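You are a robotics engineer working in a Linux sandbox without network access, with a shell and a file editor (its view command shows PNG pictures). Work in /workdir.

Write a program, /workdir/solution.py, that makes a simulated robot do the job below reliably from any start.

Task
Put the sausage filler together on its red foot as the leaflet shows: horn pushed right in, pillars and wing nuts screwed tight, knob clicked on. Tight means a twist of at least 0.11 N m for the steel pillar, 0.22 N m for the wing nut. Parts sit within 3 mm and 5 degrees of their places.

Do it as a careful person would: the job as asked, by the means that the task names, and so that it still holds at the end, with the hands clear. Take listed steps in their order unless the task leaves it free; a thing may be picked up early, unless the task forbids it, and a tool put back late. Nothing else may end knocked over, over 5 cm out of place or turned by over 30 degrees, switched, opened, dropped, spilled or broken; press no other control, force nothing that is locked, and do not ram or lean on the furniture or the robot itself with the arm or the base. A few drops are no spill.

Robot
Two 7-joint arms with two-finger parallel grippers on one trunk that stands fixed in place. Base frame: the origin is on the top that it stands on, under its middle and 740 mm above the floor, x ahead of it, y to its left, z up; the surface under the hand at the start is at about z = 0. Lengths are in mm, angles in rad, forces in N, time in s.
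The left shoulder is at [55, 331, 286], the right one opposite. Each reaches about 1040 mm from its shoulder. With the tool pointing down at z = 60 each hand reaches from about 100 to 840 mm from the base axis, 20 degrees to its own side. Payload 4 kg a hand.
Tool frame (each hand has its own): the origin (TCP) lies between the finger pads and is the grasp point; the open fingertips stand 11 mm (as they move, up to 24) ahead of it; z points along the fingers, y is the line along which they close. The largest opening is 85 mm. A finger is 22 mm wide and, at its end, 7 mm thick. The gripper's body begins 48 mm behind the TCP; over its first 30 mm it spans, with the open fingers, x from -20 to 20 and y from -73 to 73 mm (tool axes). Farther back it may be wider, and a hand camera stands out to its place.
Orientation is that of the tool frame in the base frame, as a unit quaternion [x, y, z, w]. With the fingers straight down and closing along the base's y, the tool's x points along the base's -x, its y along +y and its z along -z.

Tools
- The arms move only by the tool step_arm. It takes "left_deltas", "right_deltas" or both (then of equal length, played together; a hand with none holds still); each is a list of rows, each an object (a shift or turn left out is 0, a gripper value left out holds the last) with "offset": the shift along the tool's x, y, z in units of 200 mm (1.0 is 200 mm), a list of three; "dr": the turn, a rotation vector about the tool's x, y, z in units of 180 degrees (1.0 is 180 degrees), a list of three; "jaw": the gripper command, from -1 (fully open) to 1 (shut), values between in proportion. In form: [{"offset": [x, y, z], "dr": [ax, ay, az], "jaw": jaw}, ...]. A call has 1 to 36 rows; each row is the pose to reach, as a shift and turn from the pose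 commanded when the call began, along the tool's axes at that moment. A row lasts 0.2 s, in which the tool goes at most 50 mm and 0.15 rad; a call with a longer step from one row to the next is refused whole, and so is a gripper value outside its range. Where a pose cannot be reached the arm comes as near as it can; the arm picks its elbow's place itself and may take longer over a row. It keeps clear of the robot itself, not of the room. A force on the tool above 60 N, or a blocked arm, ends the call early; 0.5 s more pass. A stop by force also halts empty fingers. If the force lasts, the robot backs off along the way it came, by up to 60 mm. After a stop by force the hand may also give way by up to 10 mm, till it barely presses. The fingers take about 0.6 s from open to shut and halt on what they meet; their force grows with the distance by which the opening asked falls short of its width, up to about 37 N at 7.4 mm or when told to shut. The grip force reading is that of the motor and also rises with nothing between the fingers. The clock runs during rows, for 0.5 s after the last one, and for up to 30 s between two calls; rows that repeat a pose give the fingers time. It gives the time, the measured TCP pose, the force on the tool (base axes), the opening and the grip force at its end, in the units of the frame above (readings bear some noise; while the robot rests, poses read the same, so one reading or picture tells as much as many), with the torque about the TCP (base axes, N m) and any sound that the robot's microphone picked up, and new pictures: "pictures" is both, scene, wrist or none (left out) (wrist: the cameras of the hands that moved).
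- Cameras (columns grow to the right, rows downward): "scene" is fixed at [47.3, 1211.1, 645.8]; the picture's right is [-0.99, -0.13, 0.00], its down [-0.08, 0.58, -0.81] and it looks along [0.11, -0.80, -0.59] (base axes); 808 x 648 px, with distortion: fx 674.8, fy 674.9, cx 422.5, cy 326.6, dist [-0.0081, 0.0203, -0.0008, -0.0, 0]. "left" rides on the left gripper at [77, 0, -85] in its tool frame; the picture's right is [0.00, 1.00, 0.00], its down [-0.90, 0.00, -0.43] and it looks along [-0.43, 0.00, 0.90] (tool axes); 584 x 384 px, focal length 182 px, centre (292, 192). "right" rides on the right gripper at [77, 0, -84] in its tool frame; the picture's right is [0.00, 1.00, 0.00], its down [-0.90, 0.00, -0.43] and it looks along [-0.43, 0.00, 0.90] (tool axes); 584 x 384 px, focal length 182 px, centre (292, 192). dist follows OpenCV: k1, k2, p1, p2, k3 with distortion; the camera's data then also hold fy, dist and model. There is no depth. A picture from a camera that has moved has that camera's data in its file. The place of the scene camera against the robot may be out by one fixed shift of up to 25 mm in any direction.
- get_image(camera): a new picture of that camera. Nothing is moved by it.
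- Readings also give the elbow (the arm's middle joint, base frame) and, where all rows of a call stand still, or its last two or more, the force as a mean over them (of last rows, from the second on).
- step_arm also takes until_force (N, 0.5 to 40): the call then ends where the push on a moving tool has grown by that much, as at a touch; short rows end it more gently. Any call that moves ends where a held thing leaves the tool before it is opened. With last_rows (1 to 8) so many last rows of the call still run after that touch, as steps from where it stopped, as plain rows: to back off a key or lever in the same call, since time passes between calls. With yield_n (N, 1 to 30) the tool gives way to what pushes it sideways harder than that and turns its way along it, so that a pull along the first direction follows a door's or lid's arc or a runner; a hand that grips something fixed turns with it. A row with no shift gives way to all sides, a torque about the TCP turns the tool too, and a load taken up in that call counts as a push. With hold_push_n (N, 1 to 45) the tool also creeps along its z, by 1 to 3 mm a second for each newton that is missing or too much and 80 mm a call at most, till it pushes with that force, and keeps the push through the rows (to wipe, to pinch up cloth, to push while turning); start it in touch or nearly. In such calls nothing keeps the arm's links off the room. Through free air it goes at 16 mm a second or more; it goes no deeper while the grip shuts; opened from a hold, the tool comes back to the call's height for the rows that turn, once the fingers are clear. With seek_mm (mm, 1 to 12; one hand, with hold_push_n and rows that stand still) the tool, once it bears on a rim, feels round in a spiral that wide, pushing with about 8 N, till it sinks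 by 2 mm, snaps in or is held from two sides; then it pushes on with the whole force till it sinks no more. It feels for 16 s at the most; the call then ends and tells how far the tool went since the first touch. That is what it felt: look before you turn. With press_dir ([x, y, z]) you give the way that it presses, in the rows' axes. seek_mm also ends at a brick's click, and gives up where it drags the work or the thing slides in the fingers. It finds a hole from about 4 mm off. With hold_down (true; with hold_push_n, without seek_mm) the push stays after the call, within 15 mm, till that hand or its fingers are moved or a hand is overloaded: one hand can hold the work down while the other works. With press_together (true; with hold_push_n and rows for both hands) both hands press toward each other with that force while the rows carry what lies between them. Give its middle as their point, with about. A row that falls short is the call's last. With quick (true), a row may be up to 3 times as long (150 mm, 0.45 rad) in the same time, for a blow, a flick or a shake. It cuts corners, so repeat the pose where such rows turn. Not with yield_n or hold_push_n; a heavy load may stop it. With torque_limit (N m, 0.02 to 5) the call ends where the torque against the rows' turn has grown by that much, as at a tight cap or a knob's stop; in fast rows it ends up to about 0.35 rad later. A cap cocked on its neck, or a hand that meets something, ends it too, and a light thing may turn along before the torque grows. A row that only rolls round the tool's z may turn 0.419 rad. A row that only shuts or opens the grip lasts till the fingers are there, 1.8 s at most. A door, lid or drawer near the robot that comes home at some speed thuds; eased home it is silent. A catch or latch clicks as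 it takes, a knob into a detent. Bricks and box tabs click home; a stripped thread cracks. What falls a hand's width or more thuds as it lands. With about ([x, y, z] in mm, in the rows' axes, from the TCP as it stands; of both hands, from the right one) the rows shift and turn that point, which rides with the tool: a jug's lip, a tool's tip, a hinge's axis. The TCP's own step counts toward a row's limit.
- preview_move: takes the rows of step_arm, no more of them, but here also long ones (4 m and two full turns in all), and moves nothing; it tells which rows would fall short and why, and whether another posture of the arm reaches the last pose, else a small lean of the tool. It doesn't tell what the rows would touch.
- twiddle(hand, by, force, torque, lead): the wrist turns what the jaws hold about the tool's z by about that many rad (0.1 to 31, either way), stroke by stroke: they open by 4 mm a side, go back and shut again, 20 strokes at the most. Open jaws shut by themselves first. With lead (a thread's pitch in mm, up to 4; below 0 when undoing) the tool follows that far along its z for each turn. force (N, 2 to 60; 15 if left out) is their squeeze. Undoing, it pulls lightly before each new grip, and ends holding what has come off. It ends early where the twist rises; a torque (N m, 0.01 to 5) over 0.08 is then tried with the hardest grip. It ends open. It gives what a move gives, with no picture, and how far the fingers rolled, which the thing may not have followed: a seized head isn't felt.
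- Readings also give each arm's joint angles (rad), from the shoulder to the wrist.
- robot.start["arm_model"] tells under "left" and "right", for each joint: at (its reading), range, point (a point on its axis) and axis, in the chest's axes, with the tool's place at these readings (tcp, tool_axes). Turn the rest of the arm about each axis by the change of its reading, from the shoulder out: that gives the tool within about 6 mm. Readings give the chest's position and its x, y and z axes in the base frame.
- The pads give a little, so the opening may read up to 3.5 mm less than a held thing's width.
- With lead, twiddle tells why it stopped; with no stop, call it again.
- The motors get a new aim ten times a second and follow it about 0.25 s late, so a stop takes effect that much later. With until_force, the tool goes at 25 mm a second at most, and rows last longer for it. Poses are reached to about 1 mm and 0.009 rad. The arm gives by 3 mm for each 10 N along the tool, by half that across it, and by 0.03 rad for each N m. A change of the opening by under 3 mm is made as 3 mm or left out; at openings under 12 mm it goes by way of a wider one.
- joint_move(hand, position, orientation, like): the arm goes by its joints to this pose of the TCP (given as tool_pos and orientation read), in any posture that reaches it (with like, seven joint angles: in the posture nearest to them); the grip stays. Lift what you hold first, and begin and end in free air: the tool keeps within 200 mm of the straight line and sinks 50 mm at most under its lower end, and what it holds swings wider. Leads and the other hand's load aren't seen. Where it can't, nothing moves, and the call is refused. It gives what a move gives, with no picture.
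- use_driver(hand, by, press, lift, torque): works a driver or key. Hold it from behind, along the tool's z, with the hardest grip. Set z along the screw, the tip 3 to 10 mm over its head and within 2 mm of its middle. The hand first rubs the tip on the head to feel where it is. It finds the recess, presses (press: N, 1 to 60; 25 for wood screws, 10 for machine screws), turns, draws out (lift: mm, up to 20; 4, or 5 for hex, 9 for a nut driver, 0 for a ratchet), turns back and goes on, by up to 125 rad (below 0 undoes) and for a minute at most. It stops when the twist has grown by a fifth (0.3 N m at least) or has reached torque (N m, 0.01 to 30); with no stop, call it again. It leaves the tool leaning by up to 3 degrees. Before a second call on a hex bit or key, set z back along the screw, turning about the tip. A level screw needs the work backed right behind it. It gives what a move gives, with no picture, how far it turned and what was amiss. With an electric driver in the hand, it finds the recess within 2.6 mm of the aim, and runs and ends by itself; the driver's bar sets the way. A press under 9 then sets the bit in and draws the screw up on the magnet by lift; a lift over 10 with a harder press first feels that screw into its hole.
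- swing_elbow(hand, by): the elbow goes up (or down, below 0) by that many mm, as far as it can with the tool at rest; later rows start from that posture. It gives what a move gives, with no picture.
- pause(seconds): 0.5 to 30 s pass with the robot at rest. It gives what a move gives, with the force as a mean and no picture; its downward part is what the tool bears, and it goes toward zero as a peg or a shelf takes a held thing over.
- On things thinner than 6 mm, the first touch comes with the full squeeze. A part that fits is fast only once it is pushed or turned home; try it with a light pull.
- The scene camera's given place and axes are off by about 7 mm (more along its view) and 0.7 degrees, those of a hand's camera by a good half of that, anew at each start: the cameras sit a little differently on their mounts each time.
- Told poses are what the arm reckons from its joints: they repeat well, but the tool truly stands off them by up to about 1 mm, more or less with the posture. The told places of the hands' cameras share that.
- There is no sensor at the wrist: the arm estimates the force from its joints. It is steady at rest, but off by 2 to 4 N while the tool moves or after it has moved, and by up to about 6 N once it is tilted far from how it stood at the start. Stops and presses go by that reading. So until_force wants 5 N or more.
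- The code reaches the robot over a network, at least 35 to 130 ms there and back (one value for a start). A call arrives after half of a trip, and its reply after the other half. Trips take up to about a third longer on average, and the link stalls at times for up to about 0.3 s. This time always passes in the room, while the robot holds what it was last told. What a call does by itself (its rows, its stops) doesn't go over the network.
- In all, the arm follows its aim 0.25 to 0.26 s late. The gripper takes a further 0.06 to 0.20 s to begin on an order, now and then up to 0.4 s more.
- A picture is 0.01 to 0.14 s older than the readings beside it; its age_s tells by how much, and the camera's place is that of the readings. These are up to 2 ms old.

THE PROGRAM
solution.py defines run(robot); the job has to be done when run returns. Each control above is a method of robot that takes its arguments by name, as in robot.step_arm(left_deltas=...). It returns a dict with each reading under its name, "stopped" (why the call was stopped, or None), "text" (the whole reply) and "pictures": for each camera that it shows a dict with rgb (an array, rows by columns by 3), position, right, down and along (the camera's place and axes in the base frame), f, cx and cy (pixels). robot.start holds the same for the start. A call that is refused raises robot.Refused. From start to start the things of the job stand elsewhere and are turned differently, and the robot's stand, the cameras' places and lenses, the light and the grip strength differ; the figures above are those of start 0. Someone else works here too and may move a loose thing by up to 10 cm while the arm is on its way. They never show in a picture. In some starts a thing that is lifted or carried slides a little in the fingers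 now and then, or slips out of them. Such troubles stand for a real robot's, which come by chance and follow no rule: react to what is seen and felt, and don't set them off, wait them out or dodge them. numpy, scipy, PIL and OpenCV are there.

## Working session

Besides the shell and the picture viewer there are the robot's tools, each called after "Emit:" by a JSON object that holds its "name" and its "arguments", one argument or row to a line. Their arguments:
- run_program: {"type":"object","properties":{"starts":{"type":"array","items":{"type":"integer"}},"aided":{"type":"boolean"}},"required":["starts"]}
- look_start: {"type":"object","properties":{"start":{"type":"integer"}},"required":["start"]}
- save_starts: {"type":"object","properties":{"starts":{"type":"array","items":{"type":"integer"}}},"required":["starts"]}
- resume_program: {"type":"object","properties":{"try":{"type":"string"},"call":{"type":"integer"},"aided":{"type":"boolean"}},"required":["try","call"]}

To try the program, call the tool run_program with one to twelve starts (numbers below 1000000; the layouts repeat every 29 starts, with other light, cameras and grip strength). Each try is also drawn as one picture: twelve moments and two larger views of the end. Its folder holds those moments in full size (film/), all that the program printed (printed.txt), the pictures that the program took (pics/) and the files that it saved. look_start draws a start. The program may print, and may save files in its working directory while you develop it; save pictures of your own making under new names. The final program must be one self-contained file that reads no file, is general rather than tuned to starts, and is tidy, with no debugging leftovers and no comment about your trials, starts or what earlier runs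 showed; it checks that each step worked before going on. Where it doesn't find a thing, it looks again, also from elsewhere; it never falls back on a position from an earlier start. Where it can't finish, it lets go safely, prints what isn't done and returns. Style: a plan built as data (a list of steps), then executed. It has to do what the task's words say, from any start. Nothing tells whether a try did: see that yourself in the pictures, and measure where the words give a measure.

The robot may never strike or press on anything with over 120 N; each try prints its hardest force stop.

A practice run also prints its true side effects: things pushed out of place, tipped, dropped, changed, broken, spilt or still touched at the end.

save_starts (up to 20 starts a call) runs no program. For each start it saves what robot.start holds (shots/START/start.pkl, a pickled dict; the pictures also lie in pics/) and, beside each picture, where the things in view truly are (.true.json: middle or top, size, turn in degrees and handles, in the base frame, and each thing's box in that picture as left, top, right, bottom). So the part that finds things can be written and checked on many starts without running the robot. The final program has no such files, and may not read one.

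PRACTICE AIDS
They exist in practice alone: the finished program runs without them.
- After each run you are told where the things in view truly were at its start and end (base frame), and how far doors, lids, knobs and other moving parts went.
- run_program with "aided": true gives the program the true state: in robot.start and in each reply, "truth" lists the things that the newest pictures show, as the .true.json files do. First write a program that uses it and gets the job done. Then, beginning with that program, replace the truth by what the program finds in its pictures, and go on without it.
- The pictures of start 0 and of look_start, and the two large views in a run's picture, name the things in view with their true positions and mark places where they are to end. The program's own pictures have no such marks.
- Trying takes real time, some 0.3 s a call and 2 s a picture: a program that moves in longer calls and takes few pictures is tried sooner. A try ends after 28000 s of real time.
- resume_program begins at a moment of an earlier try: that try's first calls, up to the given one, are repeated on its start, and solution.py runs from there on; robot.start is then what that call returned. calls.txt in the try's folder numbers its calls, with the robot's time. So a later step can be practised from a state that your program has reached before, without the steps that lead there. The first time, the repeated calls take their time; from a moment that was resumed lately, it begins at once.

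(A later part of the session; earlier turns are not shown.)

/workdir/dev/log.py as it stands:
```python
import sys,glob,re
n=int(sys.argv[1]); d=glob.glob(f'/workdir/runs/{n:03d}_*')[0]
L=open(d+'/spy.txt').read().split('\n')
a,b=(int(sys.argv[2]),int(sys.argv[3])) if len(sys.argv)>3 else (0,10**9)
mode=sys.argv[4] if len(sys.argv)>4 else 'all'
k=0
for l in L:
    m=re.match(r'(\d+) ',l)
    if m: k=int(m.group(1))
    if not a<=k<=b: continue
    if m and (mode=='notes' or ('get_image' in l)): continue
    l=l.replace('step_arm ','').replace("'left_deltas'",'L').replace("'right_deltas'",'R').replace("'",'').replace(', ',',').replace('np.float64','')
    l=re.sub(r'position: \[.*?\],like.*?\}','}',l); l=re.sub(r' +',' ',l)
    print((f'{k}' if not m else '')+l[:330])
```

```bash
cd /workdir && python3 dev/log.py 39 95 212 | cut -c1-260 | head -140
```

```text
95 760.6 {R: 1} p=[310.7,-33.2,243.8] F=[0.6,-1.5,0.0] T=[-0.1,0.05,0.08] w=28.0 g=33.4 q=0.76,0.20,-0.03,1.86,-0.11,0.99,-2.31 
96 761.6 {R: 1} p=[309.7,-33.4,238.9] F=[-0.1,-0.9,-1.1] T=[0.04,-0.08,-0.02] w=28.0 g=34.0 q=0.77,0.20,-0.03,1.87,-0.10,0.98,-2.32 
97 768.6 {R: 31,until_force: 6} p=[310.8,-32.4,181.1] F=[-1.0,-1.8,0.6] T=[0.08,0.02,0.25] w=28.0 g=34.2 q=0.77,0.29,-0.04,1.98,-0.11,0.78,-2.30 stopped in row 31 (right hand): the force on the tool changed by as much as was asked; the commanded pose now lies 
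97 # feel True short [0.33 0.64 3.09] [310.7 -29.07 154.08]
97 # > let_go 
98 769.6 {R: 1} p=[310.9,-32.3,181.1] F=[-0.2,-1.2,0.5] T=[0.05,-0.02,0.16] w=39.5 g=0.2 q=0.77,0.29,-0.04,1.98,-0.11,0.78,-2.30 
98 # > shows_in_place 
99 770.4 {R: 1} p=[310.7,-32.8,211.7] F=[-1.3,-0.7,0.8] T=[-0.09,-0.15,-0.12] w=39.5 g=0.0 q=0.77,0.23,-0.03,1.93,-0.11,0.88,-2.31 
100 771.7 {R: 1} p=[310.5,-32.5,210.6] F=[-0.1,0.0,1.2] T=[-0.07,0.07,0.06] w=84.8 g=0.1 q=0.77,0.24,-0.03,1.94,-0.11,0.87,-2.31 
101 # fit crossbar n=1 sup=0.69 moved [ 0.18 0.78 -0.21] err [-0.5 1.15 -0.21] yaw 90.1/-90.0 tilt 0.8/0 z0 [154.0,168.0]
101 ## crossbar: done
101 # =========== STEP 7 nut at spy call 101
101 # > take nut left tilt 0 fits True [452.89 198.94 0. ]->[310.16 -92.31 168. ]
102 773.9 {R: 1} p=[310.1,-32.8,244.4] F=[0.2,-0.2,0.1] T=[-0.14,0.08,0.01] w=84.8 g=0.0 q=0.77,0.19,-0.03,1.87,-0.10,0.98,-2.32 
103 781.4 joint_move {hand: right,} p=[310.5,-679.5,360.6] F=[0.0,-0.9,0.4] T=[0.04,0.07,-0.04] w=84.8 g=0.0 q=-0.95,0.28,0.01,1.36,-0.00,1.50,0.00 
104 786.4 joint_move {hand: left,} p=[452.8,198.7,251.1] F=[1.5,-0.3,0.8] T=[-0.06,0.08,-0.04] w=85.1 g=0.0 q=0.29,0.30,-0.04,1.68,0.01,1.15,1.46 
105 # fit nut n=1 sup=0.58 moved [-0.41 0.64 0. ] err [-0.51 -0.42 -0.75] yaw 76.3/79.0 tilt 0.0/0 z0 [0.0,21.0]
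106 788.0 {L: 1} p=[452.7,200.1,251.0] F=[1.5,-0.1,-0.8] T=[-0.04,0.15,-0.21] w=15.7 g=0.1 q=0.28,0.30,-0.04,1.68,0.01,1.16,1.49 
107 795.4 {L: 34,until_force: 9} p=[452.2,199.8,84.2] F=[0.6,0.4,-0.6] T=[-0.09,-0.01,0.04] w=15.7 g=0.0 q=0.30,0.56,-0.01,1.93,0.00,0.66,1.49 
107 # feel False short [-0.29 0.22 0.37] 
108 796.2 {L: 1} p=[452.4,199.0,79.5] F=[-0.1,1.0,-0.6] T=[-0.23,-0.03,0.05] w=15.7 g=0.0 q=0.32,0.57,-0.00,1.93,0.01,0.65,1.48 
109 # fit nut n=1 sup=0.59 moved [0.22 0.13 0. ] err [-0.29 -0.29 -0.75] yaw 77.4/79.0 tilt 0.0/0 z0 [0.0,21.0]
110 798.8 {L: 9,until_force: 9} p=[451.9,200.2,38.5] F=[0.4,0.6,1.9] T=[-0.14,-0.01,0.05] w=15.7 g=0.0 q=0.31,0.65,-0.01,1.97,0.01,0.52,1.47 
110 # feel False short [-0.81 0.49 -0.33] 
111 799.6 {L: 1} p=[453.5,199.7,35.5] F=[0.5,1.0,0.7] T=[-0.16,-0.01,0.08] w=15.7 g=0.2 q=0.32,0.66,-0.00,1.96,0.01,0.52,1.46 
112 800.8 {L: 1} p=[453.5,199.6,35.5] F=[0.6,0.6,0.8] T=[-0.12,-0.05,0.07] w=3.9 g=30.1 q=0.32,0.66,-0.00,1.96,0.01,0.52,1.46 
112 # > insert 
112 # > bring 
113 803.2 {L: 5} p=[454.3,200.5,258.5] F=[-0.3,0.0,-0.6] T=[-0.1,-0.12,0.03] w=3.9 g=30.5 q=0.28,0.30,-0.04,1.66,0.02,1.18,1.46 
114 808.9 joint_move {hand: left,} p=[310.8,-92.5,259.3] F=[1.6,0.3,-0.6] T=[-0.15,0.2,-0.02] w=3.9 g=30.6 q=1.04,0.47,0.01,1.39,-0.01,1.28,-0.24 
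115 811.5 {L: 6,until_force: 9} p=[309.9,-92.2,234.2] F=[0.7,-1.3,-0.2] T=[0.06,-0.01,0.03] w=3.9 g=30.8 q=1.04,0.49,0.01,1.45,-0.01,1.20,-0.25 
115 # feel False short [-0.22 0.07 0.7 ] [310.06 -92.45 198.7 ]
116 812.3 {L: 1} p=[309.5,-92.3,229.2] F=[0.7,-0.4,0.4] T=[-0.11,0.11,0.14] w=3.9 g=30.4 q=1.04,0.50,0.01,1.45,-0.00,1.20,-0.24 
116 # > see_cargo 
117 # fit nut n=1 sup=0.50 moved [-0.22 0.04 -0.03] err [-0.56 -0.16 0.03] yaw 133.8/135.0 tilt 0.3/1 z0 [194.0,215.0]
117 # fit nut n=1 sup=0.51 moved [-1.13 0.96 -1.67] err [-1.47 0.76 -1.62] yaw 133.9/135.0 tilt 0.8/1 z0 [194.0,215.0]
117 # fit nut n=1 sup=0.32 moved [-0.57 0.27 -2.93] err [-0.91 0.07 -7.88] yaw 134.0/135.0 tilt 5.5/1 z0 [194.0,215.0]
117 # fit nut n=1 sup=0.32 moved [ 1.42 -1.23 4.48] err [ 1.08 -1.43 -5.46] yaw 135.6/135.0 tilt 3.2/1 z0 [194.0,215.0]
118 813.4 {L: 1} p=[310.6,-92.0,223.9] F=[0.4,-0.2,-1.2] T=[-0.29,-0.06,0.0] w=3.9 g=30.8 q=1.04,0.50,0.01,1.47,-0.01,1.18,-0.26 
119 814.2 {L: 1} p=[309.5,-93.1,219.1] F=[0.6,0.0,-0.7] T=[-0.12,0.15,0.01] w=3.9 g=30.5 q=1.04,0.50,0.01,1.48,-0.01,1.16,-0.26 
120 815.0 {L: 1} p=[311.0,-91.4,215.7] F=[0.2,0.0,-1.1] T=[-0.13,0.1,0.01] w=3.9 g=30.6 q=1.03,0.51,0.01,1.48,-0.01,1.16,-0.25 
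121 816.6 {L: 8,until_force: 6} p=[309.8,-92.4,209.7] F=[0.4,-0.3,-0.1] T=[-0.08,0.01,-0.16] w=3.9 g=30.1 q=1.04,0.52,0.01,1.49,-0.01,1.15,-0.26 stopped in row 5 (left hand): the force on the tool changed by as much as was asked; the commanded pose now lies on
121 # feel True short [-0.52 -0.13 9.17] [309.55 -92.29 174.17]
121 # > catch_thread 
122 821.9 {L: 23,hold_push_n: 8} p=[309.9,-92.3,208.8] F=[-1.6,1.2,8.2] T=[0.15,-0.14,0.05] w=3.9 g=30.3 q=0.57,0.63,-0.78,1.49,0.46,1.19,2.36 
123 823.4 {L: 5,until_force: 18} p=[309.8,-92.0,208.9] F=[-0.4,-2.0,-6.9] T=[-0.01,-0.27,0.04] w=3.9 g=30.3 q=0.57,0.63,-0.78,1.49,0.46,1.19,2.36 
123 # feel False short [-0.1 0.3 -6.9] [309.98 -92.29 173.37]
123 # < catch_thread True
123 # > let_go 
124 824.9 {L: 1} p=[309.9,-92.1,209.0] F=[-0.8,-0.7,0.0] T=[0.06,-0.32,0.01] w=16.0 g=0.1 q=0.57,0.63,-0.78,1.49,0.46,1.19,2.36 
125 826.1 {L: 1} p=[309.8,-92.1,208.9] F=[-0.7,-0.7,0.0] T=[0.07,-0.31,0.02] w=47.9 g=0.0 q=0.57,0.63,-0.78,1.49,0.46,1.19,2.36 
126 829.1 {L: 8} p=[309.4,-92.5,210.8] F=[0.6,-0.6,-1.3] T=[-0.16,0.05,0.05] w=47.9 g=0.1 q=1.77,0.98,1.59,1.54,-0.99,1.59,0.41 
127 829.9 {L: 1} p=[311.1,-91.9,208.9] F=[0.7,-0.6,0.0] T=[-0.12,-0.06,0.1] w=47.9 g=0.1 q=1.76,0.98,1.58,1.53,-0.98,1.60,0.41 
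128 831.3 {L: 1} p=[310.4,-92.4,209.1] F=[0.0,-2.8,0.6] T=[-0.02,-0.02,0.06] w=3.9 g=30.0 q=1.76,0.98,1.58,1.53,-0.98,1.60,0.41 
129 834.2 {L: 8,torque_limit: 0.45} p=[309.7,-91.8,208.3] F=[-3.4,0.7,-0.8] T=[-0.08,0.05,-0.02] w=3.9 g=30.8 q=0.55,0.66,-0.83,1.48,0.50,1.22,2.34 
130 835.4 {L: 1} p=[311.2,-91.4,208.4] F=[0.4,0.0,-0.9] T=[-0.06,-0.07,-0.05] w=48.4 g=0.1 q=0.55,0.65,-0.82,1.48,0.49,1.22,2.34 
131 838.3 {L: 8} p=[310.8,-92.0,208.9] F=[0.0,-0.6,-0.7] T=[-0.11,-0.19,0.03] w=48.4 g=0.1 q=1.76,0.98,1.58,1.53,-0.98,1.60,0.41 
132 839.1 {L: 1} p=[309.8,-92.2,206.6] F=[1.4,-0.8,-0.6] T=[-0.12,0.12,-0.02] w=48.4 g=0.0 q=1.77,0.98,1.57,1.54,-0.98,1.59,0.42 
133 840.5 {L: 1} p=[309.9,-92.3,208.5] F=[0.5,-0.9,2.4] T=[-0.05,-0.22,-0.09] w=3.9 g=30.3 q=1.77,0.98,1.58,1.54,-0.98,1.59,0.42 
134 843.4 {L: 8,torque_limit: 0.45} p=[309.8,-91.9,207.6] F=[-1.7,-0.3,2.7] T=[0.15,0.07,0.02] w=3.9 g=30.6 q=0.55,0.66,-0.83,1.48,0.50,1.22,2.33 
135 844.5 {L: 1} p=[310.6,-91.8,207.1] F=[-0.2,0.1,0.2] T=[-0.13,-0.2,0.0] w=47.9 g=0.0 q=0.55,0.66,-0.82,1.49,0.50,1.22,2.33 
136 848.1 {L: 8} p=[311.0,-91.5,206.9] F=[1.5,-1.0,-1.0] T=[-0.07,0.24,-0.02] w=47.9 g=0.1 q=1.76,0.98,1.57,1.54,-0.98,1.59,0.42 
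137 849.7 {L: 1} p=[309.7,-92.6,206.0] F=[1.6,-1.1,0.1] T=[0.07,0.32,0.05] w=47.9 g=0.2 q=1.76,0.98,1.57,1.53,-0.98,1.59,0.41 
138 850.9 {L: 1} p=[310.1,-92.6,208.7] F=[1.1,-1.5,2.6] T=[0.09,0.1,0.04] w=3.9 g=30.0 q=1.76,0.98,1.57,1.52,-0.98,1.60,0.41 
139 853.7 {L: 8,torque_limit: 0.45} p=[309.2,-92.1,207.8] F=[1.6,2.4,1.6] T=[-0.14,-0.06,0.01] w=3.9 g=30.5 q=0.56,0.66,-0.83,1.48,0.50,1.22,2.33 
140 854.9 {L: 1} p=[308.8,-92.5,206.0] F=[0.6,0.4,-0.9] T=[-0.18,0.07,0.05] w=47.9 g=0.1 q=0.56,0.66,-0.82,1.48,0.50,1.23,2.33 
141 858.5 {L: 8} p=[309.9,-92.3,205.9] F=[1.5,1.0,-0.2] T=[-0.17,0.17,0.0] w=47.9 g=0.2 q=1.76,0.98,1.57,1.53,-0.98,1.59,0.42 
142 859.3 {L: 1} p=[309.8,-92.3,206.0] F=[1.5,1.0,-0.2] T=[-0.15,0.17,0.0] w=47.9 g=0.0 q=1.76,0.98,1.57,1.53,-0.98,1.59,0.42 
143 860.7 {L: 1} p=[309.7,-92.3,207.2] F=[0.1,0.6,1.8] T=[-0.2,-0.15,0.08] w=3.9 g=30.4 q=1.76,0.98,1.57,1.53,-0.98,1.59,0.41 
144 863.5 {L: 8,torque_limit: 0.45} p=[310.1,-91.9,206.5] F=[-1.4,-0.3,-0.8] T=[-0.17,0.08,-0.04] w=3.9 g=30.0 q=0.55,0.66,-0.83,1.49,0.50,1.22,2.33 
145 864.7 {L: 1} p=[310.1,-92.2,206.5] F=[0.5,-0.7,-1.2] T=[-0.01,-0.09,-0.12] w=47.9 g=0.1 q=0.55,0.66,-0.83,1.49,0.50,1.21,2.33 
146 867.5 {L: 8} p=[309.6,-93.1,207.0] F=[0.1,0.0,-2.1] T=[-0.23,-0.05,0.09] w=47.9 g=0.1 q=1.76,0.98,1.57,1.53,-0.98,1.59,0.41 
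147 868.4 {L: 1} p=[310.5,-91.3,205.3] F=[-0.1,-0.5,-1.5] T=[-0.06,-0.17,0.0] w=47.9 g=0.1 q=1.76,0.98,1.57,1.54,-0.98,1.59,0.42 
148 869.8 {L: 1} p=[310.3,-92.2,206.5] F=[-0.5,-1.9,3.1] T=[-0.02,-0.05,-0.05] w=3.9 g=29.8 q=1.76,0.98,1.57,1.53,-0.98,1.59,0.42 
149 872.6 {L: 8,torque_limit: 0.45} p=[309.7,-91.9,205.7] F=[-1.3,0.3,0.6] T=[-0.04,-0.07,-0.06] w=3.9 g=30.7 q=0.55,0.66,-0.84,1.49,0.50,1.22,2.33 
150 873.8 {L: 1} p=[310.3,-91.5,205.0] F=[-0.1,-1.0,-1.0] T=[0.13,-0.15,-0.01] w=48.4 g=0.0 q=0.55,0.66,-0.83,1.49,0.50,1.22,2.33 
151 876.6 {L: 8} p=[309.9,-92.7,205.5] F=[1.1,-1.0,0.8] T=[0.02,0.04,-0.11] w=48.4 g=0.1 q=1.76,0.98,1.57,1.54,-0.98,1.59,0.41 
152 877.4 {L: 1} p=[310.6,-90.7,203.5] F=[0.4,-1.2,1.4] T=[-0.06,-0.13,0.06] w=48.4 g=0.0 q=1.76,0.98,1.57,1.54,-0.98,1.59,0.42 
153 878.6 {L: 1} p=[310.4,-92.2,206.4] F=[-1.3,-2.6,5.3] T=[-0.12,-0.04,-0.14] w=3.9 g=30.0 q=1.76,0.98,1.56,1.53,-0.98,1.59,0.41 
154 882.6 {L: 8,torque_limit: 0.45} p=[309.8,-92.2,205.7] F=[-0.8,-0.4,1.4] T=[-0.22,-0.08,-0.06] w=3.9 g=30.3 q=0.55,0.67,-0.84,1.48,0.51,1.22,2.32 
155 883.8 {L: 1} p=[310.6,-91.3,203.7] F=[0.4,-0.2,-0.4] T=[-0.06,0.02,0.11] w=48.7 g=0.0 q=0.55,0.67,-0.84,1.49,0.51,1.22,2.32 
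156 886.9 {L: 8} p=[310.5,-91.0,203.9] F=[-0.2,-1.4,0.2] T=[0.03,-0.07,0.05] w=48.7 g=0.0 q=1.76,0.98,1.57,1.54,-0.98,1.59,0.42 
157 887.8 {L: 1} p=[310.6,-92.3,204.2] F=[-0.2,-0.6,-0.5] T=[-0.05,0.01,-0.08] w=48.7 g=0.1 q=1.76,0.98,1.56,1.53,-0.98,1.59,0.41 
158 889.2 {L: 1} p=[310.6,-92.5,205.3] F=[-0.2,-2.3,1.7] T=[0.06,-0.06,0.05] w=3.9 g=30.5 q=1.76,0.98,1.57,1.53,-0.98,1.59,0.41 
159 892.0 {L: 8,torque_limit: 0.45} p=[309.1,-91.8,204.4] F=[-4.0,2.1,-0.2] T=[0.07,-0.32,-0.02] w=3.9 g=30.1 q=0.55,0.66,-0.84,1.49,0.51,1.22,2.33 
160 894.6 {L: 1} p=[309.2,-91.9,204.4] F=[-0.5,-1.8,0.2] T=[0.09,-0.24,-0.02] w=47.9 g=0.1 q=0.55,0.66,-0.84,1.49,0.51,1.21,2.33 
161 897.6 {L: 8} p=[309.8,-92.3,204.2] F=[1.3,-0.9,-1.0] T=[0.05,0.04,0.1] w=47.9 g=0.1 q=1.76,0.98,1.57,1.53,-0.98,1.59,0.41 
162 898.4 {L: 1} p=[310.7,-92.4,203.7] F=[1.0,-0.8,0.2] T=[0.05,0.08,0.06] w=47.9 g=0.1 q=1.76,0.98,1.57,1.54,-0.98,1.58,0.41 
163 899.8 {L: 1} p=[310.5,-92.7,204.6] F=[0.7,-1.5,1.9] T=[-0.09,0.16,0.18] w=3.9 g=30.6 q=1.76,0.98,1.57,1.54,-0.98,1.58,0.41 
164 902.6 {L: 8,torque_limit: 0.45} p=[309.0,-91.9,203.8] F=[-2.3,3.5,-1.9] T=[-0.17,0.17,-0.02] w=3.9 g=30.5 q=0.55,0.67,-0.84,1.49,0.52,1.22,2.32 
165 904.7 {L: 1} p=[309.0,-92.1,204.0] F=[0.7,-0.2,-1.8] T=[-0.22,0.11,-0.02] w=47.9 g=0.0 q=0.55,0.67,-0.84,1.49,0.52,1.21,2.32 
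166 907.5 {L: 8} p=[309.9,-93.4,204.0] F=[0.2,1.5,0.0] T=[-0.28,-0.17,-0.07] w=47.9 g=0.1 q=1.77,0.98,1.57,1.54,-0.98,1.58,0.41 
167 908.3 {L: 1} p=[310.9,-91.7,202.2] F=[0.3,0.5,0.1] T=[-0.19,-0.14,0.05] w=47.9 g=0.0 q=1.76,0.98,1.56,1.53,-0.98,1.58,0.41 
168 909.5 {L: 1} p=[310.4,-92.7,203.9] F=[-0.5,-1.0,2.5] T=[-0.14,0.01,0.02] w=3.9 g=29.9 q=1.76,0.98,1.56,1.53,-0.98,1.58,0.41 
169 910.3 {L: 1,torque_limit: 0.45} p=[310.3,-92.6,203.9] F=[-1.4,-2.3,2.5] T=[-0.08,-0.02,0.1] w=3.9 g=30.6 q=1.76,0.96,1.53,1.53,-0.96,1.56,0.52 
170 911.1 {L: 1,torque_limit: 0.45} p=[310.3,-92.7,203.8] F=[-1.2,-1.7,2.9] T=[-0.24,-0.05,0.09] w=3.9 g=30.5 q=1.75,0.94,1.50,1.53,-0.94,1.54,0.62 
171 911.9 {L: 1,torque_limit: 0.45} p=[310.2,-92.8,203.8] F=[0.1,-0.8,3.2] T=[-0.13,0.08,0.15] w=3.9 g=30.6 q=1.75,0.93,1.49,1.53,-0.93,1.53,0.73 
172 912.7 {L: 1,torque_limit: 0.45} p=[310.2,-92.8,203.8] F=[-0.3,-1.3,2.6] T=[-0.12,0.16,-0.01] w=3.9 g=30.2 q=1.75,0.91,1.46,1.53,-0.91,1.51,0.84 
173 913.5 {L: 1,torque_limit: 0.45} p=[310.1,-92.8,203.7] F=[0.2,-2.0,2.7] T=[0.04,0.14,-0.19] w=3.9 g=30.3 q=1.75,0.91,1.45,1.53,-0.90,1.50,0.95 
174 914.3 {L: 1,torque_limit: 0.45} p=[310.1,-92.8,203.7] F=[-1.1,-2.8,3.8] T=[-0.02,0.21,-0.01] w=3.9 g=30.5 q=1.75,0.89,1.42,1.53,-0.88,1.48,1.06 
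175 915.1 {L: 1,torque_limit: 0.45} p=[310.0,-92.8,203.7] F=[-0.4,-1.8,2.7] T=[-0.2,0.24,-0.04] w=3.9 g=30.0 q=1.74,0.87,1.39,1.53,-0.86,1.46,1.16 
176 915.9 {L: 1,torque_limit: 0.45} p=[310.0,-92.8,203.7] F=[0.1,-2.1,4.1] T=[-0.13,0.16,0.11] w=3.9 g=30.5 q=1.74,0.86,1.38,1.53,-0.85,1.45,1.28 
177 916.7 {L: 1,torque_limit: 0.45} p=[309.9,-92.9,203.6] F=[-0.6,-3.1,0.3] T=[-0.41,0.07,0.04] w=3.9 g=30.9 q=1.73,0.84,1.34,1.53,-0.82,1.43,1.38 
178 917.5 {L: 1,torque_limit: 0.45} p=[310.0,-92.6,203.8] F=[-0.9,-3.9,0.7] T=[0.05,0.24,-0.04] w=3.9 g=30.3 q=1.72,0.82,1.31,1.53,-0.80,1.41,1.48 
179 918.3 {L: 1,torque_limit: 0.45} p=[310.0,-92.6,203.8] F=[-1.7,-3.8,1.9] T=[0.12,-0.01,0.13] w=3.9 g=30.7 q=1.72,0.81,1.30,1.53,-0.79,1.41,1.59 
180 919.1 {L: 1,torque_limit: 0.45} p=[309.9,-92.6,203.8] F=[-1.5,-3.3,1.8] T=[-0.09,0.09,0.06] w=3.9 g=30.6 q=1.71,0.80,1.27,1.53,-0.77,1.39,1.69 
181 919.9 {L: 1,torque_limit: 0.45} p=[309.8,-92.5,203.7] F=[-1.4,-3.9,2.1] T=[0.15,-0.14,0.04] w=3.9 g=30.1 q=1.70,0.78,1.23,1.53,-0.74,1.37,1.80 
182 920.7 {L: 1,torque_limit: 0.45} p=[309.8,-92.6,203.7] F=[-2.3,-2.3,2.0] T=[0.13,0.01,-0.05] w=3.9 g=30.4 q=1.70,0.77,1.22,1.53,-0.73,1.36,1.91 
183 921.5 {L: 1,torque_limit: 0.45} p=[309.8,-92.5,203.7] F=[-2.2,-2.6,2.7] T=[0.09,0.04,-0.03] w=3.9 g=30.3 q=1.69,0.75,1.19,1.53,-0.71,1.34,2.00 
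184 922.3 {L: 1,torque_limit: 0.45} p=[309.7,-92.5,203.6] F=[-2.0,-2.9,1.3] T=[-0.19,-0.03,0.18] w=3.9 g=30.7 q=1.67,0.73,1.15,1.53,-0.68,1.33,2.10 
185 923.1 {L: 1,torque_limit: 0.45} p=[309.7,-92.5,203.6] F=[-4.0,-0.6,1.5] T=[-0.11,-0.19,0.08] w=3.9 g=30.5 q=1.67,0.73,1.13,1.53,-0.67,1.32,2.21 
186 924.0 {L: 1,torque_limit: 0.45} p=[309.7,-92.4,203.6] F=[-3.5,-0.6,2.2] T=[-0.14,0.06,0.13] w=3.9 g=30.0 q=1.66,0.71,1.10,1.53,-0.65,1.30,2.31 
187 924.8 {L: 1,torque_limit: 0.45} p=[309.6,-92.4,203.6] F=[-2.6,0.0,0.5] T=[-0.22,-0.02,0.07] w=3.9 g=31.0 q=1.65,0.70,1.08,1.53,-0.63,1.29,2.43 
188 925.6 {L: 1,torque_limit: 0.45} p=[309.6,-92.3,203.5] F=[-2.9,-0.2,3.4] T=[-0.07,-0.04,0.02] w=3.9 g=30.0 q=1.63,0.69,1.04,1.53,-0.61,1.28,2.53 
189 926.4 {L: 1,torque_limit: 0.45} p=[309.6,-92.2,203.5] F=[-2.8,-1.3,2.5] T=[-0.09,-0.01,0.2] w=3.9 g=30.1 q=1.62,0.67,1.00,1.53,-0.58,1.26,2.62 
190 927.1 {L: 1,torque_limit: 0.45} p=[309.6,-92.2,203.5] F=[-3.1,-1.3,2.9] T=[-0.07,-0.01,0.02] w=3.9 g=30.1 q=1.61,0.67,0.98,1.53,-0.57,1.26,2.73 
191 928.0 {L: 1,torque_limit: 0.45} p=[309.6,-92.1,203.5] F=[-2.8,-2.2,2.6] T=[0.19,-0.04,0.04] w=3.9 g=30.9 q=1.59,0.65,0.95,1.53,-0.55,1.24,2.83 
192 928.8 {L: 1,torque_limit: 0.45} p=[309.6,-92.1,203.5] F=[-1.8,-0.2,1.3] T=[-0.11,0.03,0.04] w=3.9 g=30.2 q=1.55,0.62,0.86,1.53,-0.49,1.22,2.91 
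193 929.6 {L: 1,torque_limit: 0.45} p=[309.6,-92.0,203.5] F=[-2.9,0.6,1.6] T=[-0.33,-0.13,0.1] w=3.9 g=30.7 q=1.50,0.59,0.76,1.53,-0.43,1.19,2.97 
194 930.4 {L: 1,torque_limit: 0.45} p=[309.7,-91.9,203.5] F=[-3.2,-1.0,2.0] T=[-0.08,0.05,0.03] w=3.9 g=30.6 q=1.44,0.57,0.66,1.53,-0.37,1.17,3.04 
195 932.0 {L: 1} p=[309.8,-91.8,203.5] F=[0.1,-0.6,-0.8] T=[-0.02,0.04,-0.04] w=47.9 g=0.0 q=1.44,0.57,0.66,1.53,-0.37,1.17,3.04 
196 935.8 {L: 8} p=[311.1,-92.0,202.1] F=[-0.4,1.1,-0.2] T=[-0.3,-0.07,0.03] w=47.9 g=0.1 q=1.76,0.98,1.55,1.54,-0.98,1.58,0.39 
197 936.6 {L: 1} p=[310.2,-91.3,203.0] F=[0.0,1.0,-0.9] T=[-0.4,-0.07,-0.01] w=47.9 g=0.0 q=1.76,0.98,1.55,1.54,-0.97,1.58,0.39 
198 937.8 {L: 1} p=[310.3,-92.4,204.2] F=[-1.0,-0.4,1.5] T=[-0.41,0.04,0.01] w=3.9 g=30.6 q=1.76,0.97,1.55,1.54,-0.97,1.58,0.39 
199 938.6 {L: 1,torque_limit: 0.45} p=[310.3,-92.4,204.2] F=[-1.3,-0.6,0.8] T=[-0.12,-0.13,0.05] w=3.9 g=30.2 q=1.76,0.95,1.53,1.54,-0.95,1.56,0.50 
200 939.4 {L: 1,torque_limit: 0.45} p=[310.3,-92.4,204.1] F=[-0.2,0.1,1.4] T=[-0.37,0.04,-0.13] w=3.9 g=30.3 q=1.76,0.94,1.51,1.54,-0.94,1.55,0.61 
201 940.2 {L: 1,torque_limit: 0.45} p=[310.2,-92.4,204.1] F=[0.1,-0.3,2.4] T=[-0.28,-0.06,-0.03] w=3.9 g=30.5 q=1.75,0.93,1.49,1.54,-0.93,1.52,0.71 
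202 941.0 {L: 1,torque_limit: 0.45} p=[310.3,-92.4,204.1] F=[-1.8,-0.6,2.7] T=[-0.26,0.0,0.06] w=3.9 g=30.4 q=1.75,0.91,1.46,1.54,-0.90,1.50,0.82 
203 941.8 {L: 1,torque_limit: 0.45} p=[310.1,-92.4,204.1] F=[0.4,-3.5,1.1] T=[-0.17,-0.05,0.12] w=3.9 g=30.0 q=1.75,0.90,1.45,1.54,-0.89,1.49,0.93 
204 942.6 {L: 1,torque_limit: 0.45} p=[310.2,-92.5,204.0] F=[-0.7,-3.7,3.1] T=[-0.03,0.04,0.07] w=3.9 g=30.1 q=1.75,0.88,1.42,1.54,-0.87,1.47,1.03 
205 943.4 {L: 1,torque_limit: 0.45} p=[310.1,-92.5,204.0] F=[-0.6,-4.9,1.3] T=[-0.08,-0.12,0.19] w=3.9 g=30.1 q=1.74,0.87,1.40,1.54,-0.86,1.47,1.14 
206 944.2 {L: 1,torque_limit: 0.45} p=[310.1,-92.5,204.0] F=[-1.3,-4.4,2.9] T=[0.12,0.04,0.4] w=4.5 g=30.6 q=1.74,0.85,1.37,1.54,-0.84,1.45,1.24 
207 945.0 {L: 1,torque_limit: 0.45} p=[310.1,-92.5,204.0] F=[-0.6,-5.0,1.9] T=[-0.03,-0.01,0.62] w=4.5 g=30.6 q=1.73,0.83,1.34,1.54,-0.82,1.43,1.34 
208 945.8 {L: 1,torque_limit: 0.45} p=[310.2,-92.4,204.0] F=[-2.2,-1.9,1.9] T=[-0.19,0.08,0.77] w=5.6 g=31.7 q=1.73,0.83,1.33,1.54,-0.81,1.42,1.45 
209 947.2 {L: 1} p=[310.2,-91.2,202.7] F=[0.6,-0.6,0.5] T=[0.16,0.02,0.1] w=16.0 g=0.1 q=1.73,0.83,1.33,1.54,-0.81,1.41,1.47 
209 # > shows_in_place 
210 948.7 {L: 1} p=[309.3,-92.3,232.1] F=[0.8,-1.0,0.4] T=[0.02,-0.04,0.11] w=16.0 g=0.1 q=1.73,0.79,1.34,1.49,-0.77,1.47,1.43 
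211 950.1 {L: 1} p=[309.4,-92.2,231.9] F=[0.9,-1.0,0.4] T=[0.01,-0.03,0.1] w=85.1 g=0.1 q=1.73,0.79,1.34,1.49,-0.77,1.47,1.43 
212 # fit nut n=1 sup=0.40 moved [ 1.31 -0.52 -0.66] err [ 1.47 -0.83 -0.41] yaw 74.1/82.0 tilt 1.9/0 z0 [168.0,189.0]
212 ## nut: done
```

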